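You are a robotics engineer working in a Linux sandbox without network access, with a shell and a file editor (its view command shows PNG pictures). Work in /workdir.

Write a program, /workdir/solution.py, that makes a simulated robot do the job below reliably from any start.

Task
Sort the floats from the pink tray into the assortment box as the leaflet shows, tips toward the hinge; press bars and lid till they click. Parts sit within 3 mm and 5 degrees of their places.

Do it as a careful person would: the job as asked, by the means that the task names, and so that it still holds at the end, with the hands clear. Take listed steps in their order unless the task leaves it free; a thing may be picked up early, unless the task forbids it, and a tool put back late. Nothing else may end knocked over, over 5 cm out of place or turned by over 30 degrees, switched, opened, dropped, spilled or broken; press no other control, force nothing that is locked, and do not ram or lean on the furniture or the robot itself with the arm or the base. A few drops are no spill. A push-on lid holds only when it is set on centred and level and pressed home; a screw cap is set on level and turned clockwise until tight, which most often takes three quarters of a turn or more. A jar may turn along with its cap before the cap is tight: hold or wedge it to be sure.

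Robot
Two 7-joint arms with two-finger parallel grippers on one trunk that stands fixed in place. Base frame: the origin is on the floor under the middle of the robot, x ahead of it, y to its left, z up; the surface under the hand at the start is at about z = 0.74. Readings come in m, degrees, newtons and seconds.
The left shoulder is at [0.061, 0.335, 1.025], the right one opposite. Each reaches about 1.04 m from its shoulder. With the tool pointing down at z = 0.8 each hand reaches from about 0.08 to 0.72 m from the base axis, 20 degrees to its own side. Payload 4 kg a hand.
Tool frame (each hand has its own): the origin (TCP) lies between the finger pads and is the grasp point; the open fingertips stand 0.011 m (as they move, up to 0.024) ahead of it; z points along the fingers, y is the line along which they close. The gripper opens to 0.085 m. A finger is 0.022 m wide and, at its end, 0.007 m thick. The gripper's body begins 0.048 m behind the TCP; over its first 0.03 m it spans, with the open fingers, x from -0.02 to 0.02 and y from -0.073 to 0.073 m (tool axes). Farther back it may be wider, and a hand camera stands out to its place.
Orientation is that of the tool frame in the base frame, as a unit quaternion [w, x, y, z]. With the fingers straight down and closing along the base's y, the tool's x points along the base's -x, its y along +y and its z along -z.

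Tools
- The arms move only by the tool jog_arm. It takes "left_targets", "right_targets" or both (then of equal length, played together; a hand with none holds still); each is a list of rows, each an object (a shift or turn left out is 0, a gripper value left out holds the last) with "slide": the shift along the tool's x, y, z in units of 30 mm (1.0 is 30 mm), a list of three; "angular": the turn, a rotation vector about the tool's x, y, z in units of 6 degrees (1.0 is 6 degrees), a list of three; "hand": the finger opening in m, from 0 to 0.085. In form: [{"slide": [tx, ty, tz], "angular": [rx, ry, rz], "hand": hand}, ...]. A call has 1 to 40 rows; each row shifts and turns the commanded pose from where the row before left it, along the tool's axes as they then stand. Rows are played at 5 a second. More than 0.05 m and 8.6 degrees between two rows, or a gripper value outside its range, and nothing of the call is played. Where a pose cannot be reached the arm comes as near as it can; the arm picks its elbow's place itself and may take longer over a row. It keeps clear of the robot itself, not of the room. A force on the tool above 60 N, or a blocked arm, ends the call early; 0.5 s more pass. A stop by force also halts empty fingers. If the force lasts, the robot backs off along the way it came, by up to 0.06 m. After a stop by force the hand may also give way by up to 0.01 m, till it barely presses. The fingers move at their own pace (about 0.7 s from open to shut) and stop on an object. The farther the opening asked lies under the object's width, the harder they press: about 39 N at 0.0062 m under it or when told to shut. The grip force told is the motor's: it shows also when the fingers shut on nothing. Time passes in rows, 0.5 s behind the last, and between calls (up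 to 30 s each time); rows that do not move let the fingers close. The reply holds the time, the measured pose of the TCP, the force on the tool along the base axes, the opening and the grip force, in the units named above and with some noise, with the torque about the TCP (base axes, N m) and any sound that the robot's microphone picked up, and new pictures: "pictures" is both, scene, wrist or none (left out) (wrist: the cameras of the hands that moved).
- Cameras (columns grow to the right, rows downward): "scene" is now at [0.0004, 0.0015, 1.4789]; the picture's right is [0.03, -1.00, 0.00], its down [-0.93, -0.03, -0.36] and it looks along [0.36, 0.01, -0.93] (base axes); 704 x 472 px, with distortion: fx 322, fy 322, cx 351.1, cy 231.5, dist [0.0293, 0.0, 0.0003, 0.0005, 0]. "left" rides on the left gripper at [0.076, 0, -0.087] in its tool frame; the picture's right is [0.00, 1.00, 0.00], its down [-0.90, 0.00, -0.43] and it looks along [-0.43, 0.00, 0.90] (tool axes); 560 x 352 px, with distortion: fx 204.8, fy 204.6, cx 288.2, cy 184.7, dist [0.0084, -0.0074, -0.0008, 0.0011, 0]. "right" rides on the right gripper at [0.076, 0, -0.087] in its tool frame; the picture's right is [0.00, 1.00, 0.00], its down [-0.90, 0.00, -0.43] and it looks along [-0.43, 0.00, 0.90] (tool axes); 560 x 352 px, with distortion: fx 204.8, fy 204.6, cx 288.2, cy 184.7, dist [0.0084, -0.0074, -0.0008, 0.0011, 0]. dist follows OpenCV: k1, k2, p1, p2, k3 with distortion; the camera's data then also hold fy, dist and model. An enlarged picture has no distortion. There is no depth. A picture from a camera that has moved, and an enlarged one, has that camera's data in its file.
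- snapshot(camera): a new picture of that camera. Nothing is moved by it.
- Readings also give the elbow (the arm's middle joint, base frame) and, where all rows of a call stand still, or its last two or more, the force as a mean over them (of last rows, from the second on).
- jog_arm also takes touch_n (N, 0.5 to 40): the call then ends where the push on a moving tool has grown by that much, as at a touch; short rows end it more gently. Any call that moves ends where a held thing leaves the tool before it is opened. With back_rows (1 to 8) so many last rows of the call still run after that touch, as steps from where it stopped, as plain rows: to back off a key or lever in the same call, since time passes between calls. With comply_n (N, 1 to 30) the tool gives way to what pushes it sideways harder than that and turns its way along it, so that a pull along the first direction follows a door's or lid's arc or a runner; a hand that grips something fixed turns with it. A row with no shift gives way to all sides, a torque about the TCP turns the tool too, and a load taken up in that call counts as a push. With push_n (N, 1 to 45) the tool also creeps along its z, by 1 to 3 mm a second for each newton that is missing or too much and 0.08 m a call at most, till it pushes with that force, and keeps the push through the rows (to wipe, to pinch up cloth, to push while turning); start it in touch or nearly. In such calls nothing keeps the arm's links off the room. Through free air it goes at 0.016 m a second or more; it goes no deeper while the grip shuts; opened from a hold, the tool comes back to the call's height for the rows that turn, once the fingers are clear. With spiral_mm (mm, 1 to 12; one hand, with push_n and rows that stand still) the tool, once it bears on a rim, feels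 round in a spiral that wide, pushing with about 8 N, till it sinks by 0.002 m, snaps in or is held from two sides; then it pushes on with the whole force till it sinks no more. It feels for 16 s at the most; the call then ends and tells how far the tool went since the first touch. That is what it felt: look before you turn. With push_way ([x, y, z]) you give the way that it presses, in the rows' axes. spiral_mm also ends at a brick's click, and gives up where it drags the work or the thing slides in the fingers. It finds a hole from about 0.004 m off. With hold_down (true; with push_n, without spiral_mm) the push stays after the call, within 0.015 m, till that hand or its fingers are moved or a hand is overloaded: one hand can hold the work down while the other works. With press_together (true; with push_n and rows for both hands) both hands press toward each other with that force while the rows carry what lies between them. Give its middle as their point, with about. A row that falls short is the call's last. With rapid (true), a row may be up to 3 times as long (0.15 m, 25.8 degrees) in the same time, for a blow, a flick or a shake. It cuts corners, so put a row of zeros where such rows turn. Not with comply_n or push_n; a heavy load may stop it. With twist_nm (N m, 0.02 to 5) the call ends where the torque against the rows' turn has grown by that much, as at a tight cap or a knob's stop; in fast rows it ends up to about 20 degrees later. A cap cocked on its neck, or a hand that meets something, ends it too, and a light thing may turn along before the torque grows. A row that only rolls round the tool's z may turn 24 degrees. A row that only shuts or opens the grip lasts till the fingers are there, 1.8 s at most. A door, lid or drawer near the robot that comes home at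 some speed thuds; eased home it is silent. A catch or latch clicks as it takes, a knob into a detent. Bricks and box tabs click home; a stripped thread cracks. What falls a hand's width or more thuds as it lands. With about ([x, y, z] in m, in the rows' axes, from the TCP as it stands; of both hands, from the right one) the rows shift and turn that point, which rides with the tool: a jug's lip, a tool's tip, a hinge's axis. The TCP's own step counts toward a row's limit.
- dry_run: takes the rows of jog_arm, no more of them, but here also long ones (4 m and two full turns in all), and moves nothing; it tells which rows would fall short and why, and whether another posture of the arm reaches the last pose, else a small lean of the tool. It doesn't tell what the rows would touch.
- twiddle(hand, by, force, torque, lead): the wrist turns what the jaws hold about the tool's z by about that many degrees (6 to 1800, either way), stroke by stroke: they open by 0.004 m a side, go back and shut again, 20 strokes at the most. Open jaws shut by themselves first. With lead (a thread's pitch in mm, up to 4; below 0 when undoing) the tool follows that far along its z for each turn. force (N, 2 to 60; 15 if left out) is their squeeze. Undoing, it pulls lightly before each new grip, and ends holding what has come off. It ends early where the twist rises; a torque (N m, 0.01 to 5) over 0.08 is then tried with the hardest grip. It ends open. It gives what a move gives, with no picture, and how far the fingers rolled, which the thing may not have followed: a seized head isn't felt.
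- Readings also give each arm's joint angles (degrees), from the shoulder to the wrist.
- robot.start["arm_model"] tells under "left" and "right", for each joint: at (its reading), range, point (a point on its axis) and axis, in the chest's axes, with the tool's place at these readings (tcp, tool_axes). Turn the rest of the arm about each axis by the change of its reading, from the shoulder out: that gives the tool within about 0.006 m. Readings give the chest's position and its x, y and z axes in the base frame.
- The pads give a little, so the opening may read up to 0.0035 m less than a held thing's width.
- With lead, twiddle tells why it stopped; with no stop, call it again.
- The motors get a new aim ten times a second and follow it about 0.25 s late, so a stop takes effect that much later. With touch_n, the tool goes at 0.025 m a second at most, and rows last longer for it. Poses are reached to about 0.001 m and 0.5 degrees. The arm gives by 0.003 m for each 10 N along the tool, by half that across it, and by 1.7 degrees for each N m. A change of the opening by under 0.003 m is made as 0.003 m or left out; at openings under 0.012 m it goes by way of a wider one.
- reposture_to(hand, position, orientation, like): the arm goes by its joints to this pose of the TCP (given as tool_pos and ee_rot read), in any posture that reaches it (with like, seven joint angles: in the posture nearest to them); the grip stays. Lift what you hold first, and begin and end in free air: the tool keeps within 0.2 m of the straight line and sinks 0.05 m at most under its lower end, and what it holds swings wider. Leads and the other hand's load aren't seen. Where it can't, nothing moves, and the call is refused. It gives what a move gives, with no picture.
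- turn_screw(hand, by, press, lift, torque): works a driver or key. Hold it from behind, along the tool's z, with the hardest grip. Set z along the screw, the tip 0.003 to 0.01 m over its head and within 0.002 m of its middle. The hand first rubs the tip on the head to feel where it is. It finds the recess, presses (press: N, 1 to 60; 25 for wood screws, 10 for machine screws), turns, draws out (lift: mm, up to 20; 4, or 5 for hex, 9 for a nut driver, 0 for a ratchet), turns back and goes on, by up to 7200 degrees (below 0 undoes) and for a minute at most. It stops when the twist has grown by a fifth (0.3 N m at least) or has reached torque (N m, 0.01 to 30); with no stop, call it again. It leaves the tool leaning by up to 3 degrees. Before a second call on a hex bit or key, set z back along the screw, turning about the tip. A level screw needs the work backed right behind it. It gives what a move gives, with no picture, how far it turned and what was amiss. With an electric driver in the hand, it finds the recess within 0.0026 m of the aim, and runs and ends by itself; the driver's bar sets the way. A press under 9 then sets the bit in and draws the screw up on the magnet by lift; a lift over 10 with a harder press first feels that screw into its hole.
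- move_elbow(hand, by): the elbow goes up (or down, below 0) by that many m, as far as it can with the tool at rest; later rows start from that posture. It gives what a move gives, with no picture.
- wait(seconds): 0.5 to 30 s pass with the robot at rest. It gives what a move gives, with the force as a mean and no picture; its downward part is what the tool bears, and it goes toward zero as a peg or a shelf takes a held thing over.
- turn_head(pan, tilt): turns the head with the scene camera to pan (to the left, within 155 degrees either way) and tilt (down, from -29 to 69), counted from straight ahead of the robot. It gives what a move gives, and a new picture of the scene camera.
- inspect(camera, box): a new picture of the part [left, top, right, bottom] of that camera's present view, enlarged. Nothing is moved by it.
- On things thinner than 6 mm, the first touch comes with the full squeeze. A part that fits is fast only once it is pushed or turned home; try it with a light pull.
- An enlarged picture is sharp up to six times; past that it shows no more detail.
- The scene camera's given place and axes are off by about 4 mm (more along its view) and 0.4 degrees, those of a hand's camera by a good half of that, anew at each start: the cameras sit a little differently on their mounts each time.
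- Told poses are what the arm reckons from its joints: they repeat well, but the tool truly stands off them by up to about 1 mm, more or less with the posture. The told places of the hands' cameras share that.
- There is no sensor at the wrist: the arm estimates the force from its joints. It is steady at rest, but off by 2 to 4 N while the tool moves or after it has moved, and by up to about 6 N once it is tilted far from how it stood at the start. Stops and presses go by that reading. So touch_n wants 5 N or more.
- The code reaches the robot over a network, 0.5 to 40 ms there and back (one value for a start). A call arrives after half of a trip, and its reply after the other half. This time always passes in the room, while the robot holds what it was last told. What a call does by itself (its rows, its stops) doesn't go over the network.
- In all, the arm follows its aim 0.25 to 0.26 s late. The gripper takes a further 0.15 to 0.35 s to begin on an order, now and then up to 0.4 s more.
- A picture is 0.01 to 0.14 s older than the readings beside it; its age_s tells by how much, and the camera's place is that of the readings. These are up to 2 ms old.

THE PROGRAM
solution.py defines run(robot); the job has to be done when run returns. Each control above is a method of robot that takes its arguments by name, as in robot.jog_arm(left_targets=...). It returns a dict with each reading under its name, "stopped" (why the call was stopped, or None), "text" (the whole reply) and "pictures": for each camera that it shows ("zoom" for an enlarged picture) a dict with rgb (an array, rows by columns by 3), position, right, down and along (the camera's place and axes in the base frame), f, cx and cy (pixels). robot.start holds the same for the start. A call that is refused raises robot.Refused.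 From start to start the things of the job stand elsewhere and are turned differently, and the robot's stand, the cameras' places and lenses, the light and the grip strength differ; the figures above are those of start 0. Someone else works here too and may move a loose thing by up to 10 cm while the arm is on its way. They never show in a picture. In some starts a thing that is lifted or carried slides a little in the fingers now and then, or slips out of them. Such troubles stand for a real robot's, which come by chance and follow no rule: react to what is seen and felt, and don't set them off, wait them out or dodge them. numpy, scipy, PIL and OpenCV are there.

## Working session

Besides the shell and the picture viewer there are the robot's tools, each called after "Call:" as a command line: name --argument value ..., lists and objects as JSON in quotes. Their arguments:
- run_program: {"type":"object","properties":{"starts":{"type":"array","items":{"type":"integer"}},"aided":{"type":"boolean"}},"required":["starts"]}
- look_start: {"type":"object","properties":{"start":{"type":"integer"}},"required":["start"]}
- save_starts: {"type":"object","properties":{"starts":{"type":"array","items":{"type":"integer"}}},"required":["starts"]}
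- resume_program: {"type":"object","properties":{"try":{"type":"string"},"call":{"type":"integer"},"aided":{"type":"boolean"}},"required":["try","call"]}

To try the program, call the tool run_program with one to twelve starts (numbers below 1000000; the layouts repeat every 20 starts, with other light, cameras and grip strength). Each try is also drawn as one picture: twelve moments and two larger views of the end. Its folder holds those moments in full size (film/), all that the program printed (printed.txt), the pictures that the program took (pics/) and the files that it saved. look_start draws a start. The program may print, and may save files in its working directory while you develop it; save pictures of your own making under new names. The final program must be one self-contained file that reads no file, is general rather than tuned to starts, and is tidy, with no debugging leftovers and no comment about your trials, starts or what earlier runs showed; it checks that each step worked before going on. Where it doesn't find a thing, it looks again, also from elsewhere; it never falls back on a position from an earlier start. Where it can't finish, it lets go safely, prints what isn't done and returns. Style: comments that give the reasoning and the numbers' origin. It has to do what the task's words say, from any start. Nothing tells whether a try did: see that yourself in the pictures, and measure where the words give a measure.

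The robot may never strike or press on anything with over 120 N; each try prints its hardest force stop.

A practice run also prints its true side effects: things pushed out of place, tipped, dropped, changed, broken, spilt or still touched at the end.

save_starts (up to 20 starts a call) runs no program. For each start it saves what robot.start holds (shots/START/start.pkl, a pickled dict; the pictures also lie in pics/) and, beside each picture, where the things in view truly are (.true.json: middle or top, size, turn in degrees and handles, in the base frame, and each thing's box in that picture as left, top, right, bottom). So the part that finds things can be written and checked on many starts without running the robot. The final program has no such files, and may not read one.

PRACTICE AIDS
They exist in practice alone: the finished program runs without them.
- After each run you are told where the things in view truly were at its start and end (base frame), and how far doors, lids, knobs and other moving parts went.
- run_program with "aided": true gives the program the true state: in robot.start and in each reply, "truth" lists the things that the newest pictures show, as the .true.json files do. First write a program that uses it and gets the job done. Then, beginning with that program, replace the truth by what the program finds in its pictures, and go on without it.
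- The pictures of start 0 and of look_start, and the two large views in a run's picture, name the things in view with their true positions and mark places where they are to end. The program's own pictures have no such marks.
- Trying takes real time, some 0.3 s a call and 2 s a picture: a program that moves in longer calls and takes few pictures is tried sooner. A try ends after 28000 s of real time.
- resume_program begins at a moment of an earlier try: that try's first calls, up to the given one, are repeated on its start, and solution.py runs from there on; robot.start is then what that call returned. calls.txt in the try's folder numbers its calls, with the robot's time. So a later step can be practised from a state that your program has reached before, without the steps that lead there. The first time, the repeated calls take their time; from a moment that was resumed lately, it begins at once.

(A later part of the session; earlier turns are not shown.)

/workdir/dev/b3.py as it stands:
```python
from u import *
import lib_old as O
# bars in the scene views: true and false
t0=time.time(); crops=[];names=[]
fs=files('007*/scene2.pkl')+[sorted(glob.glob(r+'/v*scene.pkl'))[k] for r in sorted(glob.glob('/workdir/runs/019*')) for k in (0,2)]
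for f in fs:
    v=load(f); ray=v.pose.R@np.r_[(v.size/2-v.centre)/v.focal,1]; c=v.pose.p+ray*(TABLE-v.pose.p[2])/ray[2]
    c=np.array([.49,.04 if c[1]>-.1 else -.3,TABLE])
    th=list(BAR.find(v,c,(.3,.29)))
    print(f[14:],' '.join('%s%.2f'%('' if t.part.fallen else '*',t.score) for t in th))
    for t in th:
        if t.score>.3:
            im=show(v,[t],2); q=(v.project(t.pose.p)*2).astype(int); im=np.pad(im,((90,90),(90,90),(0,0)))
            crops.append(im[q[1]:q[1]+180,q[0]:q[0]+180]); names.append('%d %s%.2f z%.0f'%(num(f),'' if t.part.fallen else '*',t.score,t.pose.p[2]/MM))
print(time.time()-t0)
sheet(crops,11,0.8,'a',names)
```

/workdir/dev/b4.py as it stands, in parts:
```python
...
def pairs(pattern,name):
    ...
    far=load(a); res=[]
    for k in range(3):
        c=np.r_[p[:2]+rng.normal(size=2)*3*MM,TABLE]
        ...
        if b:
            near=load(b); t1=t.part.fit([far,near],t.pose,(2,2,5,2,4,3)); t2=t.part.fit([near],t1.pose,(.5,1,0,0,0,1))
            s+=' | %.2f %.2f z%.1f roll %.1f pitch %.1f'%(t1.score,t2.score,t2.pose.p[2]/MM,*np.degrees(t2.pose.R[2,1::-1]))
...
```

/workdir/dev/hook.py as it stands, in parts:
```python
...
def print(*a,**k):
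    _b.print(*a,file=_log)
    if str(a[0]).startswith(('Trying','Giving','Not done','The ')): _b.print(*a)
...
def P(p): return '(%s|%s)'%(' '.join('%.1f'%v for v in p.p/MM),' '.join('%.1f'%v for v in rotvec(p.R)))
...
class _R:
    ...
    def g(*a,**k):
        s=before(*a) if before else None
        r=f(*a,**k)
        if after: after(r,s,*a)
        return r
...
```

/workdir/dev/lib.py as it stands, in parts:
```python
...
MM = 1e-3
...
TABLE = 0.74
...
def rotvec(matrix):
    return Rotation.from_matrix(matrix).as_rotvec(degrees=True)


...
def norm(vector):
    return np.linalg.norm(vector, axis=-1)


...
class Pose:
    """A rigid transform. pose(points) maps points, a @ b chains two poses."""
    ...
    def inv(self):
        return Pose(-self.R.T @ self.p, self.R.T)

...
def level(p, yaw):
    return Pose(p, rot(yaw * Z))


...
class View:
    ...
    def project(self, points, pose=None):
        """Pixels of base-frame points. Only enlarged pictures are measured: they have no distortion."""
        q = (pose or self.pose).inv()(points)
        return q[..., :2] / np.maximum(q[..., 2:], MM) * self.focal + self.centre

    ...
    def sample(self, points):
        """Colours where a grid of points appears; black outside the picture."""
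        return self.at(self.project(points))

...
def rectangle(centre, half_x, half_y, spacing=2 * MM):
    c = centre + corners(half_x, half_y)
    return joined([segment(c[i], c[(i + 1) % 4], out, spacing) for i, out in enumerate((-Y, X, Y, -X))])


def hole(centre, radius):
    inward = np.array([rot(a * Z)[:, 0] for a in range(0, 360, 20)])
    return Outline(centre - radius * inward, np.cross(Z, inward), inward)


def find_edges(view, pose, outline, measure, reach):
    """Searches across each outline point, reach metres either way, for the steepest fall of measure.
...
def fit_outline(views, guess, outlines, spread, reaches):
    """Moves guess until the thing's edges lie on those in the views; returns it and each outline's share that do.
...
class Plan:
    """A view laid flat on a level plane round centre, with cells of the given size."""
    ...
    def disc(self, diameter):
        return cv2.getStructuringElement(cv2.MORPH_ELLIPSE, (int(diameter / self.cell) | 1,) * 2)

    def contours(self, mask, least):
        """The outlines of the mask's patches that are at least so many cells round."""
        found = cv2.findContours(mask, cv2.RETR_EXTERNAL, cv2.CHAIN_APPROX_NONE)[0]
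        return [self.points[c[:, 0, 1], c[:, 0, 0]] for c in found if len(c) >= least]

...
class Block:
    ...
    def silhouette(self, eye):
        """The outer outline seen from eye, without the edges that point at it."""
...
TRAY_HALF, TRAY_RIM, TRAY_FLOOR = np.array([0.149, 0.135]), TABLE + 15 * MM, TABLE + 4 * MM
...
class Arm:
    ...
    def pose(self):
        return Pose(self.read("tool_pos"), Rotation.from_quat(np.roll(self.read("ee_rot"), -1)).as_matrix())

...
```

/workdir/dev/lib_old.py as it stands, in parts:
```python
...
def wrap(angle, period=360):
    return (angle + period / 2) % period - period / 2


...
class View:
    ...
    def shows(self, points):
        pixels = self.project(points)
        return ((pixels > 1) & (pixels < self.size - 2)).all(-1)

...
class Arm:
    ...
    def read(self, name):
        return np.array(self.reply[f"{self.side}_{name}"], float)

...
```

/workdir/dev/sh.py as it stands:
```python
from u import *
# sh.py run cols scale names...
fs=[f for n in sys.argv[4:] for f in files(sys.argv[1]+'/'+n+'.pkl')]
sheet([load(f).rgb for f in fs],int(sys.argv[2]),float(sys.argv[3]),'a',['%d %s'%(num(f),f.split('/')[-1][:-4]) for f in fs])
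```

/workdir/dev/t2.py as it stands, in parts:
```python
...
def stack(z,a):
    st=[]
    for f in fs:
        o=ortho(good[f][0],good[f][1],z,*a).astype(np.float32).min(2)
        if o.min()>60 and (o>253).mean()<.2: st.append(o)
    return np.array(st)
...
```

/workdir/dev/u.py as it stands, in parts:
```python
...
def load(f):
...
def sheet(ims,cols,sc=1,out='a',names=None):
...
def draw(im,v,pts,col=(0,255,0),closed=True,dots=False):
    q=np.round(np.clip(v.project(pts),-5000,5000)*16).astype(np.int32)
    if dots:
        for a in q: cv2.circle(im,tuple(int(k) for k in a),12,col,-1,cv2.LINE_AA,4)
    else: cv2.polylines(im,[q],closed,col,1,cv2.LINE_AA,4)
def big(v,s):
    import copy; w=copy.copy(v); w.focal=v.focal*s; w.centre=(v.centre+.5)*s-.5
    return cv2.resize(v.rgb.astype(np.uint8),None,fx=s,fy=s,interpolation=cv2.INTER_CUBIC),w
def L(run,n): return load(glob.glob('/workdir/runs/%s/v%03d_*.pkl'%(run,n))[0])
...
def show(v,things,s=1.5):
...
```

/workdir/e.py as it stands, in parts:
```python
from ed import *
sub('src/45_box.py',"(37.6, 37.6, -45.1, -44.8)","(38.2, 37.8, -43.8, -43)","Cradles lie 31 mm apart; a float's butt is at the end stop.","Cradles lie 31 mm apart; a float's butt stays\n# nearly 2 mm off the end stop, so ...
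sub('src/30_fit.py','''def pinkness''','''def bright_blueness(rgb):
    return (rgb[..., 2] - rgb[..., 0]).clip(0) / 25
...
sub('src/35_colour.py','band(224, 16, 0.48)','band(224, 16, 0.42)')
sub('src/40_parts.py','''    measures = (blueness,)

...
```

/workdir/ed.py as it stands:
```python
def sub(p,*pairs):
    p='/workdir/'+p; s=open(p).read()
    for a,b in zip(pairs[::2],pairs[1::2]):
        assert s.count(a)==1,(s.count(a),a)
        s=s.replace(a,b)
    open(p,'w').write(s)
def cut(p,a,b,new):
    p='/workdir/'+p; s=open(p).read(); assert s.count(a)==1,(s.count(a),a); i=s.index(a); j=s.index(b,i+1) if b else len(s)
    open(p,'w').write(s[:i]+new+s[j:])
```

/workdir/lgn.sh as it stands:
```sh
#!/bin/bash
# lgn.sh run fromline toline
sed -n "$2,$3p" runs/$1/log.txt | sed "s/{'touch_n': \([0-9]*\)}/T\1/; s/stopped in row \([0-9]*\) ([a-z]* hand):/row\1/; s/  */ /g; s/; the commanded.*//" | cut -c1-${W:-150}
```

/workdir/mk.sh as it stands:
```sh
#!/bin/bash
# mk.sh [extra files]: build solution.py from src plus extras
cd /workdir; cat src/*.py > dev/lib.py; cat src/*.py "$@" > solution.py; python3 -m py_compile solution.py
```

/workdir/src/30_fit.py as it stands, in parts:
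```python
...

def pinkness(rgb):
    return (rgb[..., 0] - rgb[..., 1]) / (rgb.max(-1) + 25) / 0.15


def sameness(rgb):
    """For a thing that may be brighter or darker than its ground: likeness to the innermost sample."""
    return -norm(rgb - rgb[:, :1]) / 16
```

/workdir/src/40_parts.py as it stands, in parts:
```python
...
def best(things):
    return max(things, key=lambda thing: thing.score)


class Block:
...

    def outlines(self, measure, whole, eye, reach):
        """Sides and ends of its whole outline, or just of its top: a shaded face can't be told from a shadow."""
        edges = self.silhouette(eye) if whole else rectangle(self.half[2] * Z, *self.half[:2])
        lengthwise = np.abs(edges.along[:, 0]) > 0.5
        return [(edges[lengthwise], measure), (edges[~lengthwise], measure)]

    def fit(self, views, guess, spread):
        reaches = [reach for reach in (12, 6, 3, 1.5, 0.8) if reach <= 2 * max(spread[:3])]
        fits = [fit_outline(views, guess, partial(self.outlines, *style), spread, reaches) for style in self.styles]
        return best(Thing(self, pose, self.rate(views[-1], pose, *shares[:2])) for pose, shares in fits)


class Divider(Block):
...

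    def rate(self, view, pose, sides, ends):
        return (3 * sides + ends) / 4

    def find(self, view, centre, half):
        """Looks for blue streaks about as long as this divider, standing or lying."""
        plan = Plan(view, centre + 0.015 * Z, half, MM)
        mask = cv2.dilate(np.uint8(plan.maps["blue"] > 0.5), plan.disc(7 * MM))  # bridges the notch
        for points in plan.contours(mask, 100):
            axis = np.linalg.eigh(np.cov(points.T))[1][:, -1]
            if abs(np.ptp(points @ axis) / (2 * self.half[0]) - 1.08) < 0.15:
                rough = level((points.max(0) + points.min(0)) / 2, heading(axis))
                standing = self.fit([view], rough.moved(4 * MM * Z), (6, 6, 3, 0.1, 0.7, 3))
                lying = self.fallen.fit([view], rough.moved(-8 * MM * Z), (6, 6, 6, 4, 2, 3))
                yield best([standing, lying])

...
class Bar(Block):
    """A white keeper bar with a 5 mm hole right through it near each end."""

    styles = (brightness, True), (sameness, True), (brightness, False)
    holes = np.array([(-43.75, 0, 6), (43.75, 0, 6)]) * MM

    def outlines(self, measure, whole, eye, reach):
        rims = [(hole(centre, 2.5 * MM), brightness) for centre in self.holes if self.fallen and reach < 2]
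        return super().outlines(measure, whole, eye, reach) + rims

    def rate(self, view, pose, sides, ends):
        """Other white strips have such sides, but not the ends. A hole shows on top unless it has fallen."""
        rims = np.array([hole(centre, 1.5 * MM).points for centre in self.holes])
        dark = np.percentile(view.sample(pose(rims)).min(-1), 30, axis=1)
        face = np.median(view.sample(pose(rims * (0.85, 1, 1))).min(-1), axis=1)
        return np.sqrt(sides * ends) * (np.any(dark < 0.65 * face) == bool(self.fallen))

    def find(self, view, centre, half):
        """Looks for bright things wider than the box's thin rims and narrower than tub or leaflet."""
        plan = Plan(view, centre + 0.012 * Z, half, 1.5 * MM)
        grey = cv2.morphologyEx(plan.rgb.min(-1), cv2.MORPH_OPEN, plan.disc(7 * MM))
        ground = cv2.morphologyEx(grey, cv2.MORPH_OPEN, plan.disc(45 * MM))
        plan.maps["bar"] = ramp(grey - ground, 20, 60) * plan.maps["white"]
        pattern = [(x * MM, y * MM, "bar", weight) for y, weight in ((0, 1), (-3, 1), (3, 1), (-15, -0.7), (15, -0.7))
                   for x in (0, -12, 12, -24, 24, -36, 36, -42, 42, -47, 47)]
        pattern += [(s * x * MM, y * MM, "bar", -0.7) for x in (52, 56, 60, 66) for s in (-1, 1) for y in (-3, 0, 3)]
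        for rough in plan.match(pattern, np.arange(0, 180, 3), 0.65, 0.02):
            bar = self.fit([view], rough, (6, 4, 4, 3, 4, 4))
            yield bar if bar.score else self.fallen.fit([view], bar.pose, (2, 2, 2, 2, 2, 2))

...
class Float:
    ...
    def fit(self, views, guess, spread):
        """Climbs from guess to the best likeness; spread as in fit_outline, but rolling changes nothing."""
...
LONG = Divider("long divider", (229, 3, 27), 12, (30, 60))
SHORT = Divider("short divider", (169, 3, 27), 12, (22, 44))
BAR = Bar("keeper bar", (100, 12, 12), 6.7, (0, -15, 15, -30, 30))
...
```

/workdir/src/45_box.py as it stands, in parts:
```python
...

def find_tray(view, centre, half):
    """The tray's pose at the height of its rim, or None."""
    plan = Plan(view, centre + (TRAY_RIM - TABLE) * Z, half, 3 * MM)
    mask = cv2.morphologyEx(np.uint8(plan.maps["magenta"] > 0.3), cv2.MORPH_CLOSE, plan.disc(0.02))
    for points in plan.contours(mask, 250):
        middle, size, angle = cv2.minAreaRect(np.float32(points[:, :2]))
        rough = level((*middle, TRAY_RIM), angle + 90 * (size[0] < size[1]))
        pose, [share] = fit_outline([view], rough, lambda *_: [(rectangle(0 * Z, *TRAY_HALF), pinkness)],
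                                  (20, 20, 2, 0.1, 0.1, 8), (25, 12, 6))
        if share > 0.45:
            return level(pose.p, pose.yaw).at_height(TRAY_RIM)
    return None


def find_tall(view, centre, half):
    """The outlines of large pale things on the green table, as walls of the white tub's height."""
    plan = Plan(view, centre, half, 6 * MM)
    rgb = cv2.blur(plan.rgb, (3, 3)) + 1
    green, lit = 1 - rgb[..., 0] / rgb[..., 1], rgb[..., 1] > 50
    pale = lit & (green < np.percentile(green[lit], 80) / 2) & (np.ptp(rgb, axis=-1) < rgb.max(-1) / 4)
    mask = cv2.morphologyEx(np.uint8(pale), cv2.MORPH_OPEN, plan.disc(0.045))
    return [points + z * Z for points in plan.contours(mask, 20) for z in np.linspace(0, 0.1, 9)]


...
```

```bash
cd /workdir/dev && cat > b5.py <<'EOF'
from u import *
ims=[];names=[]
xs=np.arange(-65,65,.25)*MM; ys=np.arange(-9,9,.25)*MM
G=np.stack(np.broadcast_arrays(xs[None],ys[:,None],6*MM),-1)
for f in pickle.load(open('loads.pkl','rb'))['keeper bar']:
    v=load(f); e=v.tool@v.held; im=v.sample(e(G))
    for x in (-50,-43.75,43.75,50): k=int((x+65)*4); im[-8:,k]=(0,255,0); im[:8,k]=(0,255,0)
    ims.append(im); names.append('            '+f[23:-17])
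ims.append(cv2.resize(L('019_start14',84).rgb.transpose(1,0,2)[255:305],(520,72)));names.append('pick')
sheet(ims,2,1.3,'a',names)
EOF
python3 b5.py; cd ..; grep -n -A16 "v089_measure" runs/019_start14/log.txt | cut -c1-150
```

```text
774:  view v089_measure_load
775-  fit measure_load keeper bar (394.5 -16.6 795.1|0.8 -0.4 90.8) 0.67 d (-0.1 0.1 -0.2|-0.0 -0.5 -0.3) err [133.5 336.4  49.1] -70
776-  load (15.3 -0.1 23.6|180.0 0.0 -0.8) change (-0.1 0.1 -0.2|-0.0 -0.5 -0.3)
777-   jog#458 r 1  t737 [394.9 -30.9 818.6] y91 w11.9 g35 F [-0.4  0.8  0.1] j [46 35  7 56]  
778-   jog#459 r 6 {'touch_n': 6} t738 [395.5 -31.5 796.9] y91 w11.9 g36 F [-1.1  0.6  0.5] j [46 38  6 56]  
779-   jog#460 r 2  t739 [395.5 -31.6 798.1] y91 w11.9 g36 F [-1.6  0.6 -0.8] j [46 37  7 56]  
780-   jog#461 r 2  t740 [396.5 -31.5 797.1] y91 w11.9 g36 F [-1.9  0.2 -0.5] j [46 38  6 56]  
781-   jog#462 r 2  t741 [395.5 -30.4 798. ] y91 w11.9 g35 F [-0.9  0.8 -0.5] j [46 38  6 56]  
782-   jog#463 r 9 {'touch_n': 6} t743 [395.6 -30.6 792.6] y91 w11.9 g36 F [-0.6  0.2 -0.3] j [46 38  6 56] stopped in row 7 (right hand): touch 
783-   jog#464 r 3  t744 [395.6 -31.6 796. ] y91 w11.9 g36 F [ 0.4  0.5 -0.3] j [46 38  6 56]  
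784-   jog#465 r 2  t745 [394.2 -30.4 794.6] y91 w11.9 g36 F [ 0.1  0.4 -0.1] j [46 38  6 55]  
785-   jog#466 r 2  t746 [395.4 -31.9 795.5] y91 w11.9 g36 F [-1.3  0.9 -1.8] j [46 38  6 56]  
786-   jog#467 r 2  t747 [395.3 -31.9 794.4] y91 w11.9 g36 F [-0.3  1.9 -1.2] j [46 38  6 56]  
787-   jog#468 r 7 {'touch_n': 6} t749 [395.7 -30.7 787.3] y91 w11.9 g35 F [-0.8 -0.1  1. ] j [46 39  6 56] stopped in row 7 (right hand): touch 
788-   jog#469 r 1  t750 [395.8 -30.7 787.3] y91 w16.1 g0 F [-0.7  0.1  0.3] j [46 39  6 56]  
789-   jog#470 r 5  t752 [395.7 -30.9 822.6] y91 w16.1 g0 F [-1.6  0.2 -1.9] j [46 35  6 55]  
790-   jog#471 r 3  t753 [395.4 -16.  809.9] y91 w0.0 g29 F [-1.4  0.9  1.7] j [47 37  6 54]  
```

View /workdir/pics/a.png

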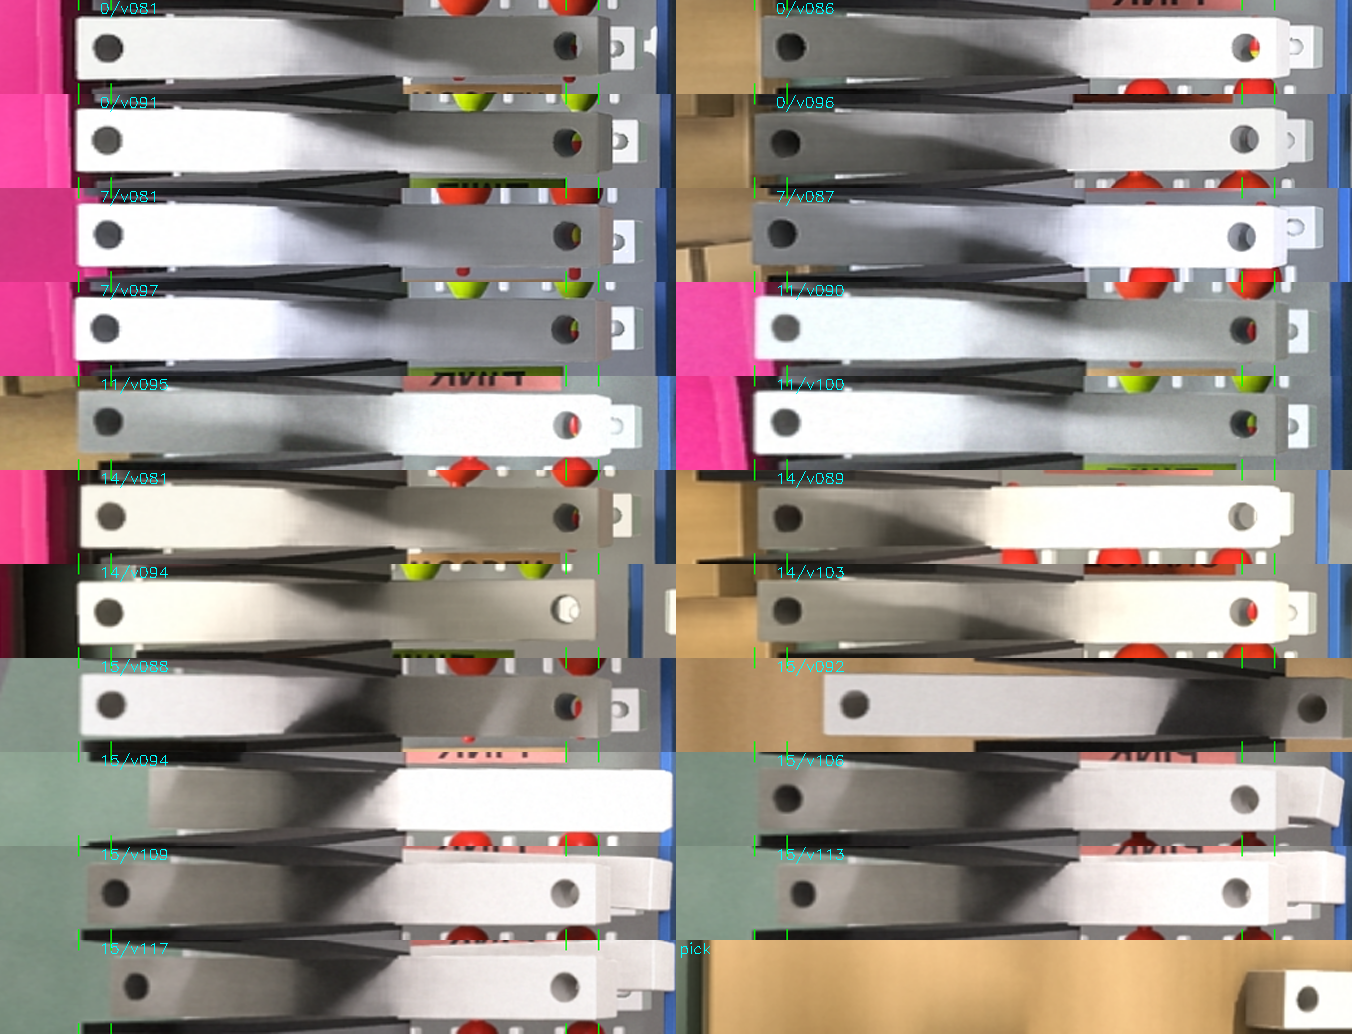

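```bash
cd /workdir && python3 - <<'EOF'
from ed import *
cut('src/40_parts.py','    def rate(self, view, pose, sides, ends):\n        """Other','    def find(self, view, centre, half):\n        """Looks for bright','''    def rate(self, sides, ends, *holes):
        """Other white strips have such sides, but no such ends. It counts as fallen if few holes' edges show."""
        return np.sqrt(sides * (ends + 2 * np.mean(holes or 0.4)) / 3)

''')
sub('src/40_parts.py','def rate(self, view, pose, sides, ends):','def rate(self, sides, ends):',
'self.rate(views[-1], pose, *shares[:2])','self.rate(*shares)',
'yield bar if bar.score else self.fallen.fit([view], bar.pose, (2, 2, 2, 2, 2, 2))','yield best([bar, self.fallen.fit([view], bar.pose, (1, 1, 1, 1, 1, 1))])')
sub('dev/b3.py',"sheet(crops","0 and sheet(crops")
cut('dev/b4.py','    v=load(f); e=v.tool',None,'''    v=load(f); e=v.tool@v.held; ts=[BAR.fit([v],e@Pose(k*MM*X),(1.5,.2,.3,.1,2,1)) for k in range(-10,11,2)]
    t=best(ts); o=[q for q in ts if norm(q.pose.p-t.pose.p)>1.5*MM]
    print(f[18:-17],'%.2f'%t.score,P(e.inv()@t.pose),len(ts)-len(o),'%.2f'%best(o).score)
''')
sub('dev/b4.py','range(3)','range(1)','(2,2,5,2,4,3)','(1.5,2,1.5,.3,1,2)')
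EOF
./mk.sh dev/hook.py; cd dev; python3 b3.py | cut -c5-80 | head -20; python3 b4.py '019*'
```

```text
start0/scene2.pkl 1.00 0.93 0.98 1.00 *0.41 *0.46 *0.30 *0.48
start1/scene2.pkl 0.99 0.98 0.93 0.96
start2/scene2.pkl 1.00 0.95 0.94 1.00 *0.45 *0.58
start3/scene2.pkl 1.00 0.91 0.96 0.98 *0.29 *0.45 *0.34 *0.27
start4/scene2.pkl 0.98 0.97 0.98 0.96
start7/scene2.pkl 0.99 0.98 1.00 0.97
start8/scene2.pkl 0.99 0.99 1.00 0.99 *0.24 *0.40
start10/scene2.pkl 1.00 1.00 0.96 0.99 *0.46 *0.38
start13/scene2.pkl 1.00 0.99 0.99 0.99 *0.45 *0.43
start14/scene2.pkl 0.92 1.00 1.00 1.00 *0.27 *0.31 *0.35 *0.47
start15/scene2.pkl 0.96 0.99 0.99 1.00
start19/scene2.pkl 0.97 0.99 0.92 1.00 *0.46 *0.35 *0.57 *0.64
start0/v003_scene.pkl 0.95 0.97 1.00 *0.47 *0.40 *0.47 0.27 *0.21
start0/v005_scene.pkl 1.00 0.99 1.00 0.91 *0.43 *0.51 *0.45 *0.43
start1/v003_scene.pkl 0.93 0.97 *0.45 *0.40 *0.42
start1/v005_scene.pkl 0.95 0.92 0.97 0.94
start10/v003_scene.pkl *0.47 *0.47 *0.40 *0.41
start10/v005_scene.pkl 0.96 0.96 0.99 0.96 *0.40 *0.44
start11/v004_scene.pkl *0.74 0.89 0.97 *0.29 *0.52 *0.49 *0.28 *0.52
start11/v006_scene.pkl *0.70 0.79 0.95 0.98 *0.47 *0.48 *0.38 *0.30
start0/v078 0.85 sd0.0 z754.0 | 0.84 0.85 z754.8 roll -2.6 pitch 0.5
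start0/v083 0.88 sd0.0 z754.3 | 0.87 0.89 z755.0 roll -2.6 pitch 0.4
start0/v088 0.84 sd0.0 z745.9 | 0.81 0.82 z745.9 roll 1.3 pitch 0.1
start0/v093 0.88 sd0.0 z753.9 | 0.86 0.84 z754.3 roll 2.2 pitch 0.1
start11/v086 0.86 sd0.0 z754.0 | 0.88 0.89 z754.0 roll -1.8 pitch -0.2
start11/v092 0.85 sd0.0 z746.1 | 0.88 0.91 z746.1 roll 1.4 pitch -0.0
start11/v097 0.88 sd0.0 z754.2 | 0.87 0.86 z754.0 roll -2.0 pitch -0.1
start14/v078 0.86 sd0.0 z753.3 | 0.78 0.84 z753.8 roll -1.9 pitch -0.3
start14/v083 0.87 sd0.0 z753.7 | 0.46 0.08 z753.8 roll -2.7 pitch -1.9
start14/v086 0.83 sd0.0 z745.5 | 0.83 0.95 z745.7 roll 2.9 pitch -0.6
start14/v091 0.84 sd0.0 z745.8 | 0.85 0.90 z745.8 roll 2.7 pitch -0.2
start14/v100 0.88 sd0.0 z753.5 | 0.85 0.92 z753.7 roll -2.1 pitch 0.0
start15/v081 0.88 sd0.0 z746.0 | 0.87 0.90 z746.5 roll -0.6 pitch 0.3
start15/v085 0.87 sd0.0 z754.1 | 0.88 0.90 z754.5 roll -2.3 pitch -0.2
start15/v090 *0.40 sd0.0 z757.4 | 0.28 0.14 z756.9 roll -6.8 pitch -3.4
start15/v101 0.90 sd0.0 z745.8 | 0.91 0.93 z746.5 roll 1.3 pitch 0.1
start7/v078 0.88 sd0.0 z754.2 | 0.76 0.83 z753.1 roll -1.5 pitch -0.4
start7/v083 0.88 sd0.0 z754.1 | 0.86 0.85 z753.6 roll 1.3 pitch -0.1
start7/v094 0.89 sd0.0 z754.5 | 0.77 0.82 z753.4 roll -1.9 pitch -0.2
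start7/v099 0.83 sd0.0 z745.9 | 0.86 0.91 z746.1 roll 0.7 pitch -0.2
start7/v108 0.85 sd0.0 z745.8 | 0.84 0.88 z745.9 roll -2.0 pitch 0.0
start7/v117 0.64 sd0.0 z746.0 | 0.69 0.92 z746.0 roll -2.4 pitch -0.3
start11/v102 *0.77 sd0.0 z746.0
start15/v090 0.81 sd0.0 z750.2
start0/v081 0.67 (-0.4 -0.1 -0.5|-0.0 0.5 -0.2) 3 0.55
start0/v086 0.59 (0.2 -0.0 -0.4|-0.0 0.1 0.1) 2 0.52
start0/v091 0.66 (-0.3 -0.0 -0.1|-0.0 0.2 0.3) 3 0.61
start0/v096 0.63 (-0.3 -0.0 -0.3|0.0 0.8 -0.5) 2 0.61
start7/v081 0.70 (0.2 -0.0 0.4|0.0 -0.1 0.0) 3 0.53
start7/v087 0.64 (-0.5 0.0 0.0|0.0 0.1 0.3) 2 0.52
start7/v097 0.68 (-0.4 -0.1 0.0|0.0 0.4 0.0) 4 0.33
start11/v090 0.76 (0.2 -0.1 0.0|0.0 0.2 0.2) 3 0.60
start11/v095 0.66 (-0.1 0.0 -0.1|-0.0 0.3 0.5) 4 0.55
start11/v100 0.72 (-0.0 -0.1 -0.0|0.0 0.3 0.2) 3 0.62
start14/v081 0.69 (-0.0 0.0 -0.3|-0.0 -0.1 0.2) 3 0.60
start14/v089 0.75 (-0.0 0.1 -0.1|0.0 -0.6 -0.3) 2 0.59
start14/v094 0.59 (-0.7 -0.0 -0.3|-0.0 -0.3 -0.4) 4 0.33
start14/v103 0.65 (0.0 0.0 -0.0|-0.0 0.2 0.2) 2 0.59
start15/v088 0.65 (-0.1 0.1 -0.3|0.0 -0.1 0.2) 3 0.48
start15/v092 0.68 (12.6 0.2 -0.6|-0.0 0.2 0.3) 1 0.56
start15/v094 0.51 (12.6 -0.1 -0.2|0.0 -0.5 0.5) 1 0.22
start15/v106 0.49 (0.2 -0.1 -0.0|0.0 0.0 0.1) 2 0.46
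start15/v109 0.54 (0.1 0.0 -0.1|0.0 -1.4 -0.0) 3 0.47
start15/v113 0.58 (0.1 0.0 -0.0|-0.0 -3.5 -0.0) 4 0.44
start15/v117 0.59 (1.1 -0.0 -0.3|0.0 -4.2 0.1) 3 0.48
```

```bash
cd /workdir/dev && cat > b6.py <<'EOF'
from b4 import *
R=[]
for a,b,p in pairs('019*','keeper bar'):
    far=load(a); th=[t for t in BAR.find(far,np.r_[p[:2],TABLE],(.12,.12)) if norm((t.pose.p-p)[:2])<.02 and t.score>.8]
    if not th: continue
    t=best(th)
    for v in (far,load(b)):
        t=BAR.fit([v],t.pose,(1.5,2,1.5,.3,1,2)); r=[]
        for c in BAR.holes:
            o=hole(c,2.5*MM); g,px,ac=find_edges(v,t.pose,o,brightness,.8*MM)
            d=((px-v.project(t.pose(o.points)))*ac).sum(1)/(((v.project(t.pose(o.points+o.outward*MM))-v.project(t.pose(o.points)))*ac).sum(1))
            if g.sum()>9:
                s=np.linalg.lstsq(np.c_[np.ones(18),o.outward[:,:2]][g],d[g],rcond=None)[0]; r.append([2.5-np.median(d[g]),2.5-s[0],abs(c[0]/MM+s[1])])
        if len(r)==2: R.append(np.r_[v is far,np.mean(r,0)])
R=np.array(R); print(np.median(R[R[:,0]==1],0),np.median(R[R[:,0]==0],0))
EOF
python3 b6.py; cd ..; grep -n -B8 -A4 "v084_pick" runs/019_start14/log.txt | cut -c1-150;  grep -n -A4 "v100_peer" runs/019_start14/log.txt | cut -c1-150
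```

```text
[ 1.    2.69  2.71 44.03] [ 0.    2.73  2.74 44.01]
713-== install 15 keeper bar #433 real 852
714-   elbow [43.8, 41.0, -16.1, 81.8, 11.9, 58.8, 119.3] [0.3805, 0.0998, 0.8728] 694.8
715-   jog#435 r 15  t698 [ 436.  -246.7  882.6] y90 w0.0 g28 F [-1.5  1.5 -1.7] j [19 22  9 83]  
716-  view v083_peer
717-   seen + keeper bar (437.1 -245.7 753.4|-1.4 0.7 -0.3) 0.88 err [176.1 107.3   7.4] 19
718-  grasp ('(0.0 0.0 23.3|180.0 0.0 0.0)', 24, True, 0.0)
719-   jog#437 r 15  t702 [ 436.6 -244.6  810.8] y-0 w24.1 g0 F [0.1 0.9 0.5] j [35 34 30 11]  
720-   jog#438 r 2  t703 [ 437.9 -244.3  812.4] y-0 w24.1 g0 F [-1.7 -0.1 -0.6] j [35 33 30 11]  
721:  view v084_pick
722-  fit pick keeper bar (436.8 -245.7 753.5|-1.5 -3.9 1.2) 0.52 d (-0.3 -0.0 0.1|-0.1 -4.7 1.4) err [175.8 107.3   7.5] 20
723-  fit pick keeper bar (436.8 -246.5 753.5|-1.5 -3.9 0.5) 0.10 d (0.0 -0.8 0.0|-0.0 0.0 -0.8) err [175.8 106.5   7.5] 20
724-Trying again: the keeper bar is no longer where it was.
725-== install 15 keeper bar #439 real 862
872:  view v100_peer
873-   seen + keeper bar (340.4 -246.9 753.3|0.0 -1.2 -179.8) 0.88 err [  35.4 -345.9   -9.7] 88
874-  grasp ('(0.0 0.0 23.3|180.0 0.0 0.0)', 24, True, 0.0)
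875-   jog#522 r 15  t848 [ 339.5 -245.8  811.4] y180 w24.1 g0 F [0.1 0.  1.3] j [  4  25 -16 145]  
876-  view v101_pick
```

```bash
cd /workdir && ./lgn.sh 019_start10 150 224 | grep -v "seen\|jog\|elbow" | tr '\n' ' ' | cut -c1-900; cd dev; python3 sh.py 019_start10 3 0.7 'v004*' 'v020*' 'v024*' 'v026*' 'v028*' 'v023*'
```

```text
 - draw_tray [ 5. 139.9 -0. ] #91 real 172  view v023_peer  tray (476.2 267.0 755.0|0.0 0.0 178.0)  - draw_tray [ 5. 139.9 -0. ] #97 real 192  view v024_peer  tray None  view v025_scene  view v026_scene  view v027_scene  tray None  tray None  tray None  view v028_peer  tray None  view v029_peer  tray None  view v030_peer  tray None  view v031_peer  tray None  view v032_peer  tray None  view v033_peer  tray None  view v034_peer  tray None  view v035_peer  tray None  view v036_peer  tray None  view v037_peer  tray None 
```

View /workdir/pics/a.png

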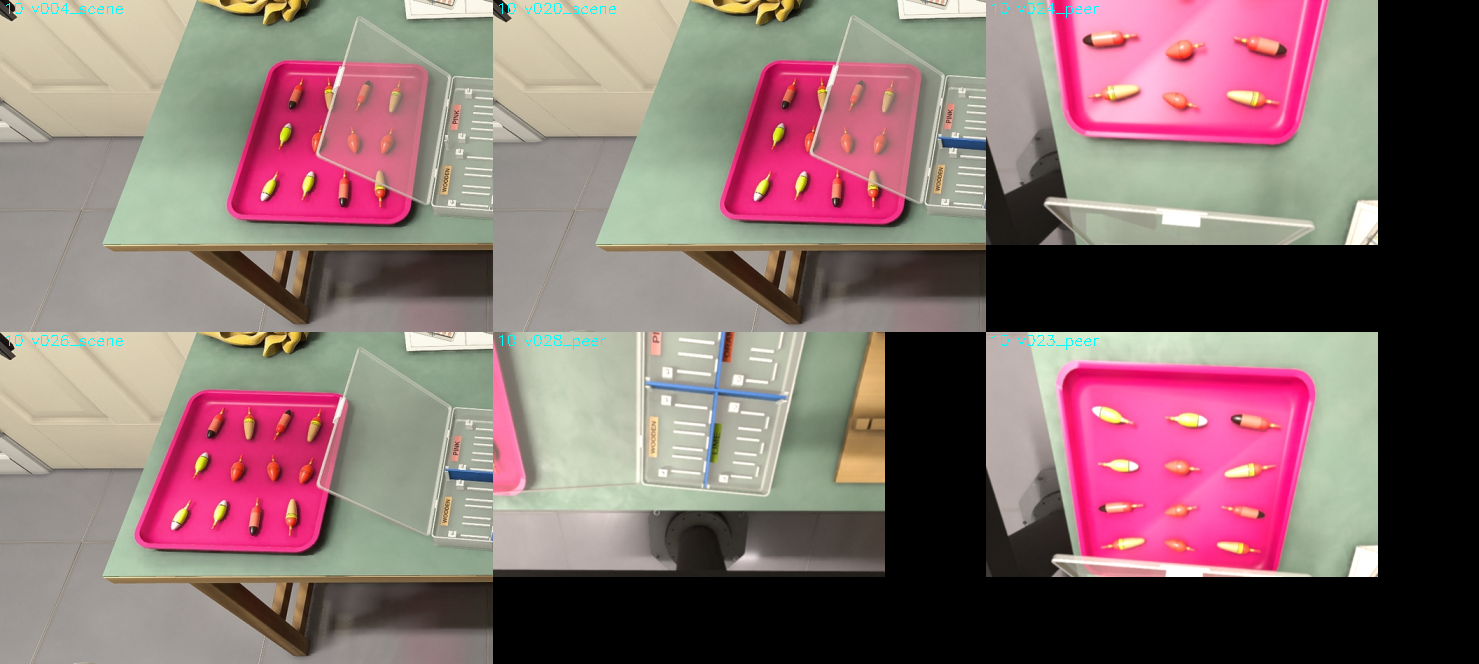

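```bash
cd /workdir/dev && python3 - <<'EOF'
from u import *
for n in (4,20,26):
    view=L('019_start10',n); centre=np.array([.49,.38,TABLE]); half=(.3,.29)
    plan = Plan(view, centre + (TRAY_RIM - TABLE) * Z, half, 3 * MM)
    mask = cv2.morphologyEx(np.uint8(plan.maps["magenta"] > 0.3), cv2.MORPH_CLOSE, plan.disc(0.02))
    for points in plan.contours(mask, 50):
        middle, size, angle = cv2.minAreaRect(np.float32(points[:, :2])); print(n,len(points),middle,size,angle)
        rough = level((*middle, TRAY_RIM), angle + 90 * (size[0] < size[1]))
        R=rectangle(0 * Z, *TRAY_HALF)
        pose, share = fit_outline([view], rough, lambda *_: [(R[k*24:k*24+24], pinkness) for k in range(4)],(20, 20, 2, 0.1, 0.1, 8), (25, 12, 6))
        print(P(pose),share)
EOF
```

```text
4 366 (0.48996347188949585, 0.2880009114742279) (0.27650314569473267, 0.3083229660987854) 88.60282135009766
(479.0 281.0 770.2|-0.2 -0.2 177.9) [0.88 0.83 0.79 0.88]
20 367 (0.4899202585220337, 0.2878866493701935) (0.2766013443470001, 0.3082064390182495) 88.53119659423828
(479.1 281.2 770.1|-0.2 -0.1 177.9) [0.88 0.83 0.79 0.88]
26 366 (0.49613142013549805, 0.4263097643852234) (0.2796892821788788, 0.3088080585002899) 88.80652618408203
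(490.4 430.1 756.6|-0.1 -0.0 178.5) [0.88 0.83 0.   0.  ]
```

```bash
cd /workdir && python3 - <<'EOF'
from ed import *
cut('src/45_box.py','def find_tray(','def find_tall','''def find_tray(view, centre, half):
    """The tray's pose at the height of its rim, with its y to the left, or None."""
    plan = Plan(view, centre + (TRAY_RIM - TABLE) * Z, half, 2 * MM)
    mask = cv2.morphologyEx(np.uint8(plan.maps["magenta"] > 0.3), cv2.MORPH_OPEN, plan.disc(6 * MM))
    for points in plan.contours(cv2.morphologyEx(mask, cv2.MORPH_CLOSE, plan.disc(0.02)), 350):
        middle, size, angle = cv2.minAreaRect(np.float32(points[:, :2]))
        seen = level((*middle, TRAY_RIM), wrap(angle + 90 * (size[0] < size[1]), 180))
        # The lid may hide its right side, so the left one counts unless the picture ends there.
        side = Y if view.shows(seen((min(size) / 2 + 0.01) * Y)) else -Y
        return seen @ Pose((min(size) / 2 - TRAY_HALF[1]) * side)
    return None


''')
cut('src/30_fit.py','def pinkness','def sameness','')
sub('src/40_parts.py','(-43.75, 0, 6), (43.75, 0, 6)','(-44, 0, 6), (44, 0, 6)','hole(centre, 2.5 * MM)','hole(centre, 2.75 * MM)','a 5 mm hole','a 5.5 mm hole','holes or 0.4','holes or 0.5',
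'''(brightness, False)
''','''(brightness, False)
    sure = 0.65
''',
'''    def rate(self, sides, ends):''','''    def outlines(self, measure, whole, eye, reach):
        """The ends are always those of the whole outline, as an end's face looks just like the top."""
        return [super().outlines(measure, whole, eye, reach)[0], super().outlines(blueness, True, eye, reach)[1]]

    def rate(self, sides, ends):''')
EOF
./mk.sh dev/hook.py; cd dev; cat > b7.py <<'EOF'
from u import *
import lib_old as O
out=[]
for r in sorted(glob.glob('/workdir/runs/01*')):
    try: lines=open(r+'/log.txt').read().split('\n')
    except: continue
    n=0
    for a,b in zip(lines,lines[1:]):
        if a.endswith('_peer') and b.startswith('  tray (') and n<4:
            n+=1; out.append((r+'/'+a.split()[-1]+'.pkl',np.array(re.search(r'\((.*?)\|',b).group(1).split(),float)*MM))
out+=[('/workdir/runs/019_start10/v024_peer.pkl',np.array([.476,.267,0])),('/workdir/runs/019_start10/v026_scene.pkl',np.array([.49,.38,0]))]
for f,p in out:
    v=load(f); c=np.r_[p[:2],TABLE]; a=O.find_tray(v,c,(.2,.2)); b=find_tray(v,c,(.3,.3))
    print(f[14:-9],(b.p-a.p)[:2]/MM if a and b else b and P(b),a and b and '%.1f'%wrap(a.yaw-b.yaw,180),end='; ')
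EOF
python3 b7.py; cat > b8.py <<'EOF'
from b4 import *
D=pickle.load(open('loads.pkl','rb'))
for part in (LONG,SHORT):
  for a,b,p in pairs('01[3-9]*',part.name):
    far=load(a); th=[t for t in part.find(far,np.r_[p[:2],TABLE],(.18,.18))]
    if not th: print(a,'none'); continue
    t=best(th); near=load(b); t1=t.part.fit([far,near],t.pose,(1.5,2,3,.3,2,2)); t2=t.part.fit([near],t1.pose,(.5,1,0,0,0,1))
    print(a[14:-9],'' if t.part.fallen else '*','%.2f %.2f %.2f z%.1f'%(t.score,t1.score,t2.score,t2.pose.p[2]/MM),end='; ')
  print()
  for f in [f for f in D[part.name] if re.search('/01[3459]_',f)][:16]:
    v=load(f); e=v.tool@v.held; ts=[part.fit([v],e@Pose(k*MM*X),(1.5,.2,.3,.1,2,1)) for k in sorted(range(-12,13,2),key=abs)]
    t=best(ts); o=[q for q in ts if norm(q.pose.p-t.pose.p)>1.5*MM]
    print(f[14:-17],'%.2f'%t.score,P(e.inv()@t.pose),len(ts)-len(o),'%.2f'%best(o).score)
EOF
python3 b8.py
```

```text
014_start2/v039 [ 1.03 -3.16] 0.1; 014_start2/v044 [ 0.95 -3.46] 0.4; 019_start0/v015 [1.01 1.  ] 0.2; 019_start0/v016 [1.02 0.99] 0.1; 019_start0/v099 [0.95 1.01] 0.1; 019_start0/v100 [-0.02 -1.02] -0.1; 019_start10/v022 [ -0.4  -22.31] 0.5; 019_start10/v023 [0.37 0.64] 0.4; 019_start11/v016 [ 0.07 -1.28] -0.0; 019_start14/v016 [ 1.04 -1.06] -0.1; 019_start14/v017 [1.05 0.96] 0.1; 019_start14/v106 [ 0.99 -0.95] 0.1; 019_start14/v107 [1.   0.97] 0.4; 019_start15/v015 [ 1.01 -0.97] 0.3; 019_start15/v020 [ 0.99 -0.99] 0.5; 019_start7/v015 [ 0.99 -1.  ] 0.2; 019_start10/v024 (480.0 398.0 755.0|0.0 0.0 0.0) None; 019_start10/v026_ (496.2 431.1 755.0|0.0 0.0 -1.2) None; 013_start0/v007  0.92 0.92 1.00 z759.2; 013_start2/v007  0.90 0.87 0.99 z765.7; 014_start0/v011  0.98 0.98 1.00 z762.5; 014_start2/v011  0.88 0.91 1.00 z761.8; 019_start0/v007  0.96 0.97 1.00 z762.4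; 019_start1/v007  0.98 0.97 1.00 z761.6; 019_start10/v011  0.96 0.98 0.98 z761.1; 019_start11/v008  0.94 0.98 1.00 z762.1; 019_start14/v008  0.95 0.96 0.98 z761.4; 019_start15/v007  0.97 0.93 1.00 z762.2; 019_start2/v007  0.94 0.96 0.98 z761.5; 019_start7/v007  0.97 0.95 1.00 z761.4; 
013_start0/v010 0.61 (-0.6 0.0 -0.0|-0.0 0.1 0.3) 3 0.59
013_start0/v012 0.75 (0.0 0.0 -0.0|-0.0 0.0 -0.1) 3 0.67
013_start0/v014 0.75 (-0.0 0.1 -0.0|-0.0 0.0 -0.4) 3 0.64
013_start0/v016 0.80 (0.0 0.2 -0.0|-0.0 0.0 -0.2) 3 0.67
013_start0/v018 0.77 (-0.0 0.2 -0.0|-0.0 0.0 -0.0) 3 0.64
013_start0/v020 0.80 (-0.1 -0.1 0.0|0.0 0.3 -0.4) 3 0.70
013_start0/v022 0.86 (0.0 0.1 0.0|-0.0 -0.3 0.0) 3 0.69
013_start0/v024 0.77 (-0.0 -0.0 -0.1|0.0 0.2 0.1) 3 0.66
013_start0/v026 0.84 (0.0 0.1 0.0|-0.0 -0.2 0.0) 3 0.69
013_start0/v028 0.80 (-0.0 0.0 -0.1|-0.0 0.3 0.2) 3 0.72
013_start0/v030 0.78 (0.1 0.2 -0.0|-0.0 -0.2 -0.0) 3 0.64
013_start0/v032 0.78 (0.0 0.1 -0.0|-0.0 0.0 -0.1) 3 0.66
013_start0/v034 0.75 (-0.0 0.1 -0.0|-0.0 0.0 -0.2) 3 0.67
013_start0/v036 0.80 (-0.0 0.2 -0.0|-0.0 0.0 0.0) 3 0.70
013_start0/v038 0.83 (1.5 0.1 -0.0|-0.0 0.2 -0.1) 3 0.69
013_start0/v040 0.80 (-2.5 -0.2 -0.0|0.0 -3.0 -0.3) 3 0.76
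014_start0/v020  0.93 0.98 1.00 z762.4; 014_start2/v018  0.92 0.86 0.98 z761.9; 014_start2/v024  0.95 0.95 1.00 z767.7; 019_start0/v011  0.94 0.84 1.00 z762.9; 019_start1/v011  0.95 0.97 1.00 z761.8; 019_start1/v014 * 1.00 0.91 1.00 z741.4; 019_start1/v017 * 0.98 0.91 1.00 z740.4; 019_start1/v020 * 1.00 0.95 1.00 z741.8; 019_start1/v085 * 1.00 0.98 1.00 z742.6; 019_start10/v015  0.91 0.95 1.00 z761.5; 019_start11/v012  0.92 0.94 1.00 z762.4; 019_start14/v012  0.92 0.92 0.95 z761.6; 019_start15/v011  0.92 0.94 1.00 z761.7; 019_start2/v011  0.92 0.91 1.00 z761.0; 019_start7/v011  0.97 0.95 1.00 z761.8; 
019_start0/v014 0.89 (-0.3 -0.0 -0.1|0.0 -0.8 -0.3) 3 0.89
014_start2/v027 0.76 (-0.5 0.0 -0.1|-0.0 -1.6 0.3) 2 0.72
014_start2/v029 0.84 (0.2 0.3 -0.1|-0.0 -1.1 0.2) 1 0.75
014_start2/v031 0.80 (-0.1 0.2 -0.0|-0.0 -0.1 0.2) 3 0.73
014_start2/v033 0.78 (-0.0 0.3 -0.0|-0.0 0.0 0.2) 4 0.73
014_start2/v035 0.77 (-0.2 0.3 -0.0|-0.0 -0.0 0.3) 2 0.72
014_start2/v037 0.77 (-0.1 0.3 -0.0|-0.0 0.0 0.2) 3 0.75
019_start2/v014 0.75 (-4.1 -0.1 -0.0|0.0 -2.7 0.2) 2 0.73
019_start2/v016 0.73 (-5.2 -0.1 -0.0|0.0 -1.3 -0.0) 4 0.66
019_start2/v018 0.76 (-4.2 0.1 -0.0|0.0 -0.8 -0.1) 4 0.66
019_start2/v020 0.72 (-4.4 0.1 0.0|0.0 -0.8 -0.1) 3 0.65
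019_start2/v022 0.73 (-4.0 0.1 -0.0|0.0 -0.7 -0.1) 4 0.66
019_start2/v024 0.77 (-4.3 0.0 -0.0|0.0 -0.8 -0.0) 3 0.71
019_start2/v026 0.77 (-3.9 0.1 -0.0|0.0 -0.8 -0.0) 5 0.70
019_start2/v028 0.76 (-4.3 0.0 -0.0|0.0 -1.0 -0.1) 3 0.71
019_start7/v014 0.86 (-0.3 -0.0 -0.1|0.0 0.0 0.1) 3 0.75
```

```bash
cd /workdir/dev && cat > b9.py <<'EOF'
from u import *
D=pickle.load(open('loads.pkl','rb')); ims=[];names=[]
for part in (SHORT,LONG):
  seen=set()
  for f in D[part.name]:
    r=f.split('/')[3]
    if r in seen or not r.startswith('019'): continue
    seen.add(r); v=load(f); e=v.tool@v.held; im,w=big(v,5); o=part.silhouette(e.inv()(v.pose.p)); draw(im,w,e(o.points),dots=True); im=np.pad(im,((100,100),(100,100),(0,0)))
    row=[]
    for s in (1,-1):
        q=w.project(e(part.half*(s*np.sign(v.held.R[0,0]),0,1))).astype(int)+100; row.append(im[q[1]-100:q[1]+100,q[0]-50:q[0]+50])
    ts=[part.fit([v],e@Pose(k*MM*X),(1.5,.2,.3,.1,2,1)) for k in sorted(range(-12,13,2),key=abs)]
    print(r,*['%.2f %.1f p%.1f;'%(t.score,(e.inv()@t.pose).p[0]/MM,rotvec((e.inv()@t.pose).R)[1]) for t in (ts[0],best(ts))])
    ims.append(np.hstack(row)); names.append(r[9:])
sheet(ims,8,1,'a',names)
EOF
python3 b9.py
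```

```text
019_start0 0.88 -0.3 p-0.8; 0.89 -0.3 p-0.8;
019_start2 0.70 0.0 p-1.1; 0.75 -4.1 p-2.7;
019_start7 0.86 -0.3 p0.0; 0.86 -0.3 p0.0;
019_start10 0.73 -3.2 p-3.3; 0.77 -0.4 p-2.2;
019_start11 0.69 -0.5 p0.8; 0.72 4.9 p-2.5;
019_start14 0.67 -0.0 p0.7; 0.81 -0.2 p-3.8;
019_start15 0.71 -3.7 p-0.4; 0.71 -3.7 p-0.4;
019_start0 0.52 0.2 p-0.4; 0.58 0.2 p-0.9;Traceback (most recent call last):
    return _nx.concatenate(arrs, 1, dtype=dtype, casting=casting)
           ~~~~~~~~~~~~~~~^^^^^^^^^^^^^^^^^^^^^^^^^^^^^^^^^^^^^^^
ValueError: all the input array dimensions except for the concatenation axis must match exactly, but along dimension 0, the array at index 0 has size 200 and the array at index 1 has size 159
```

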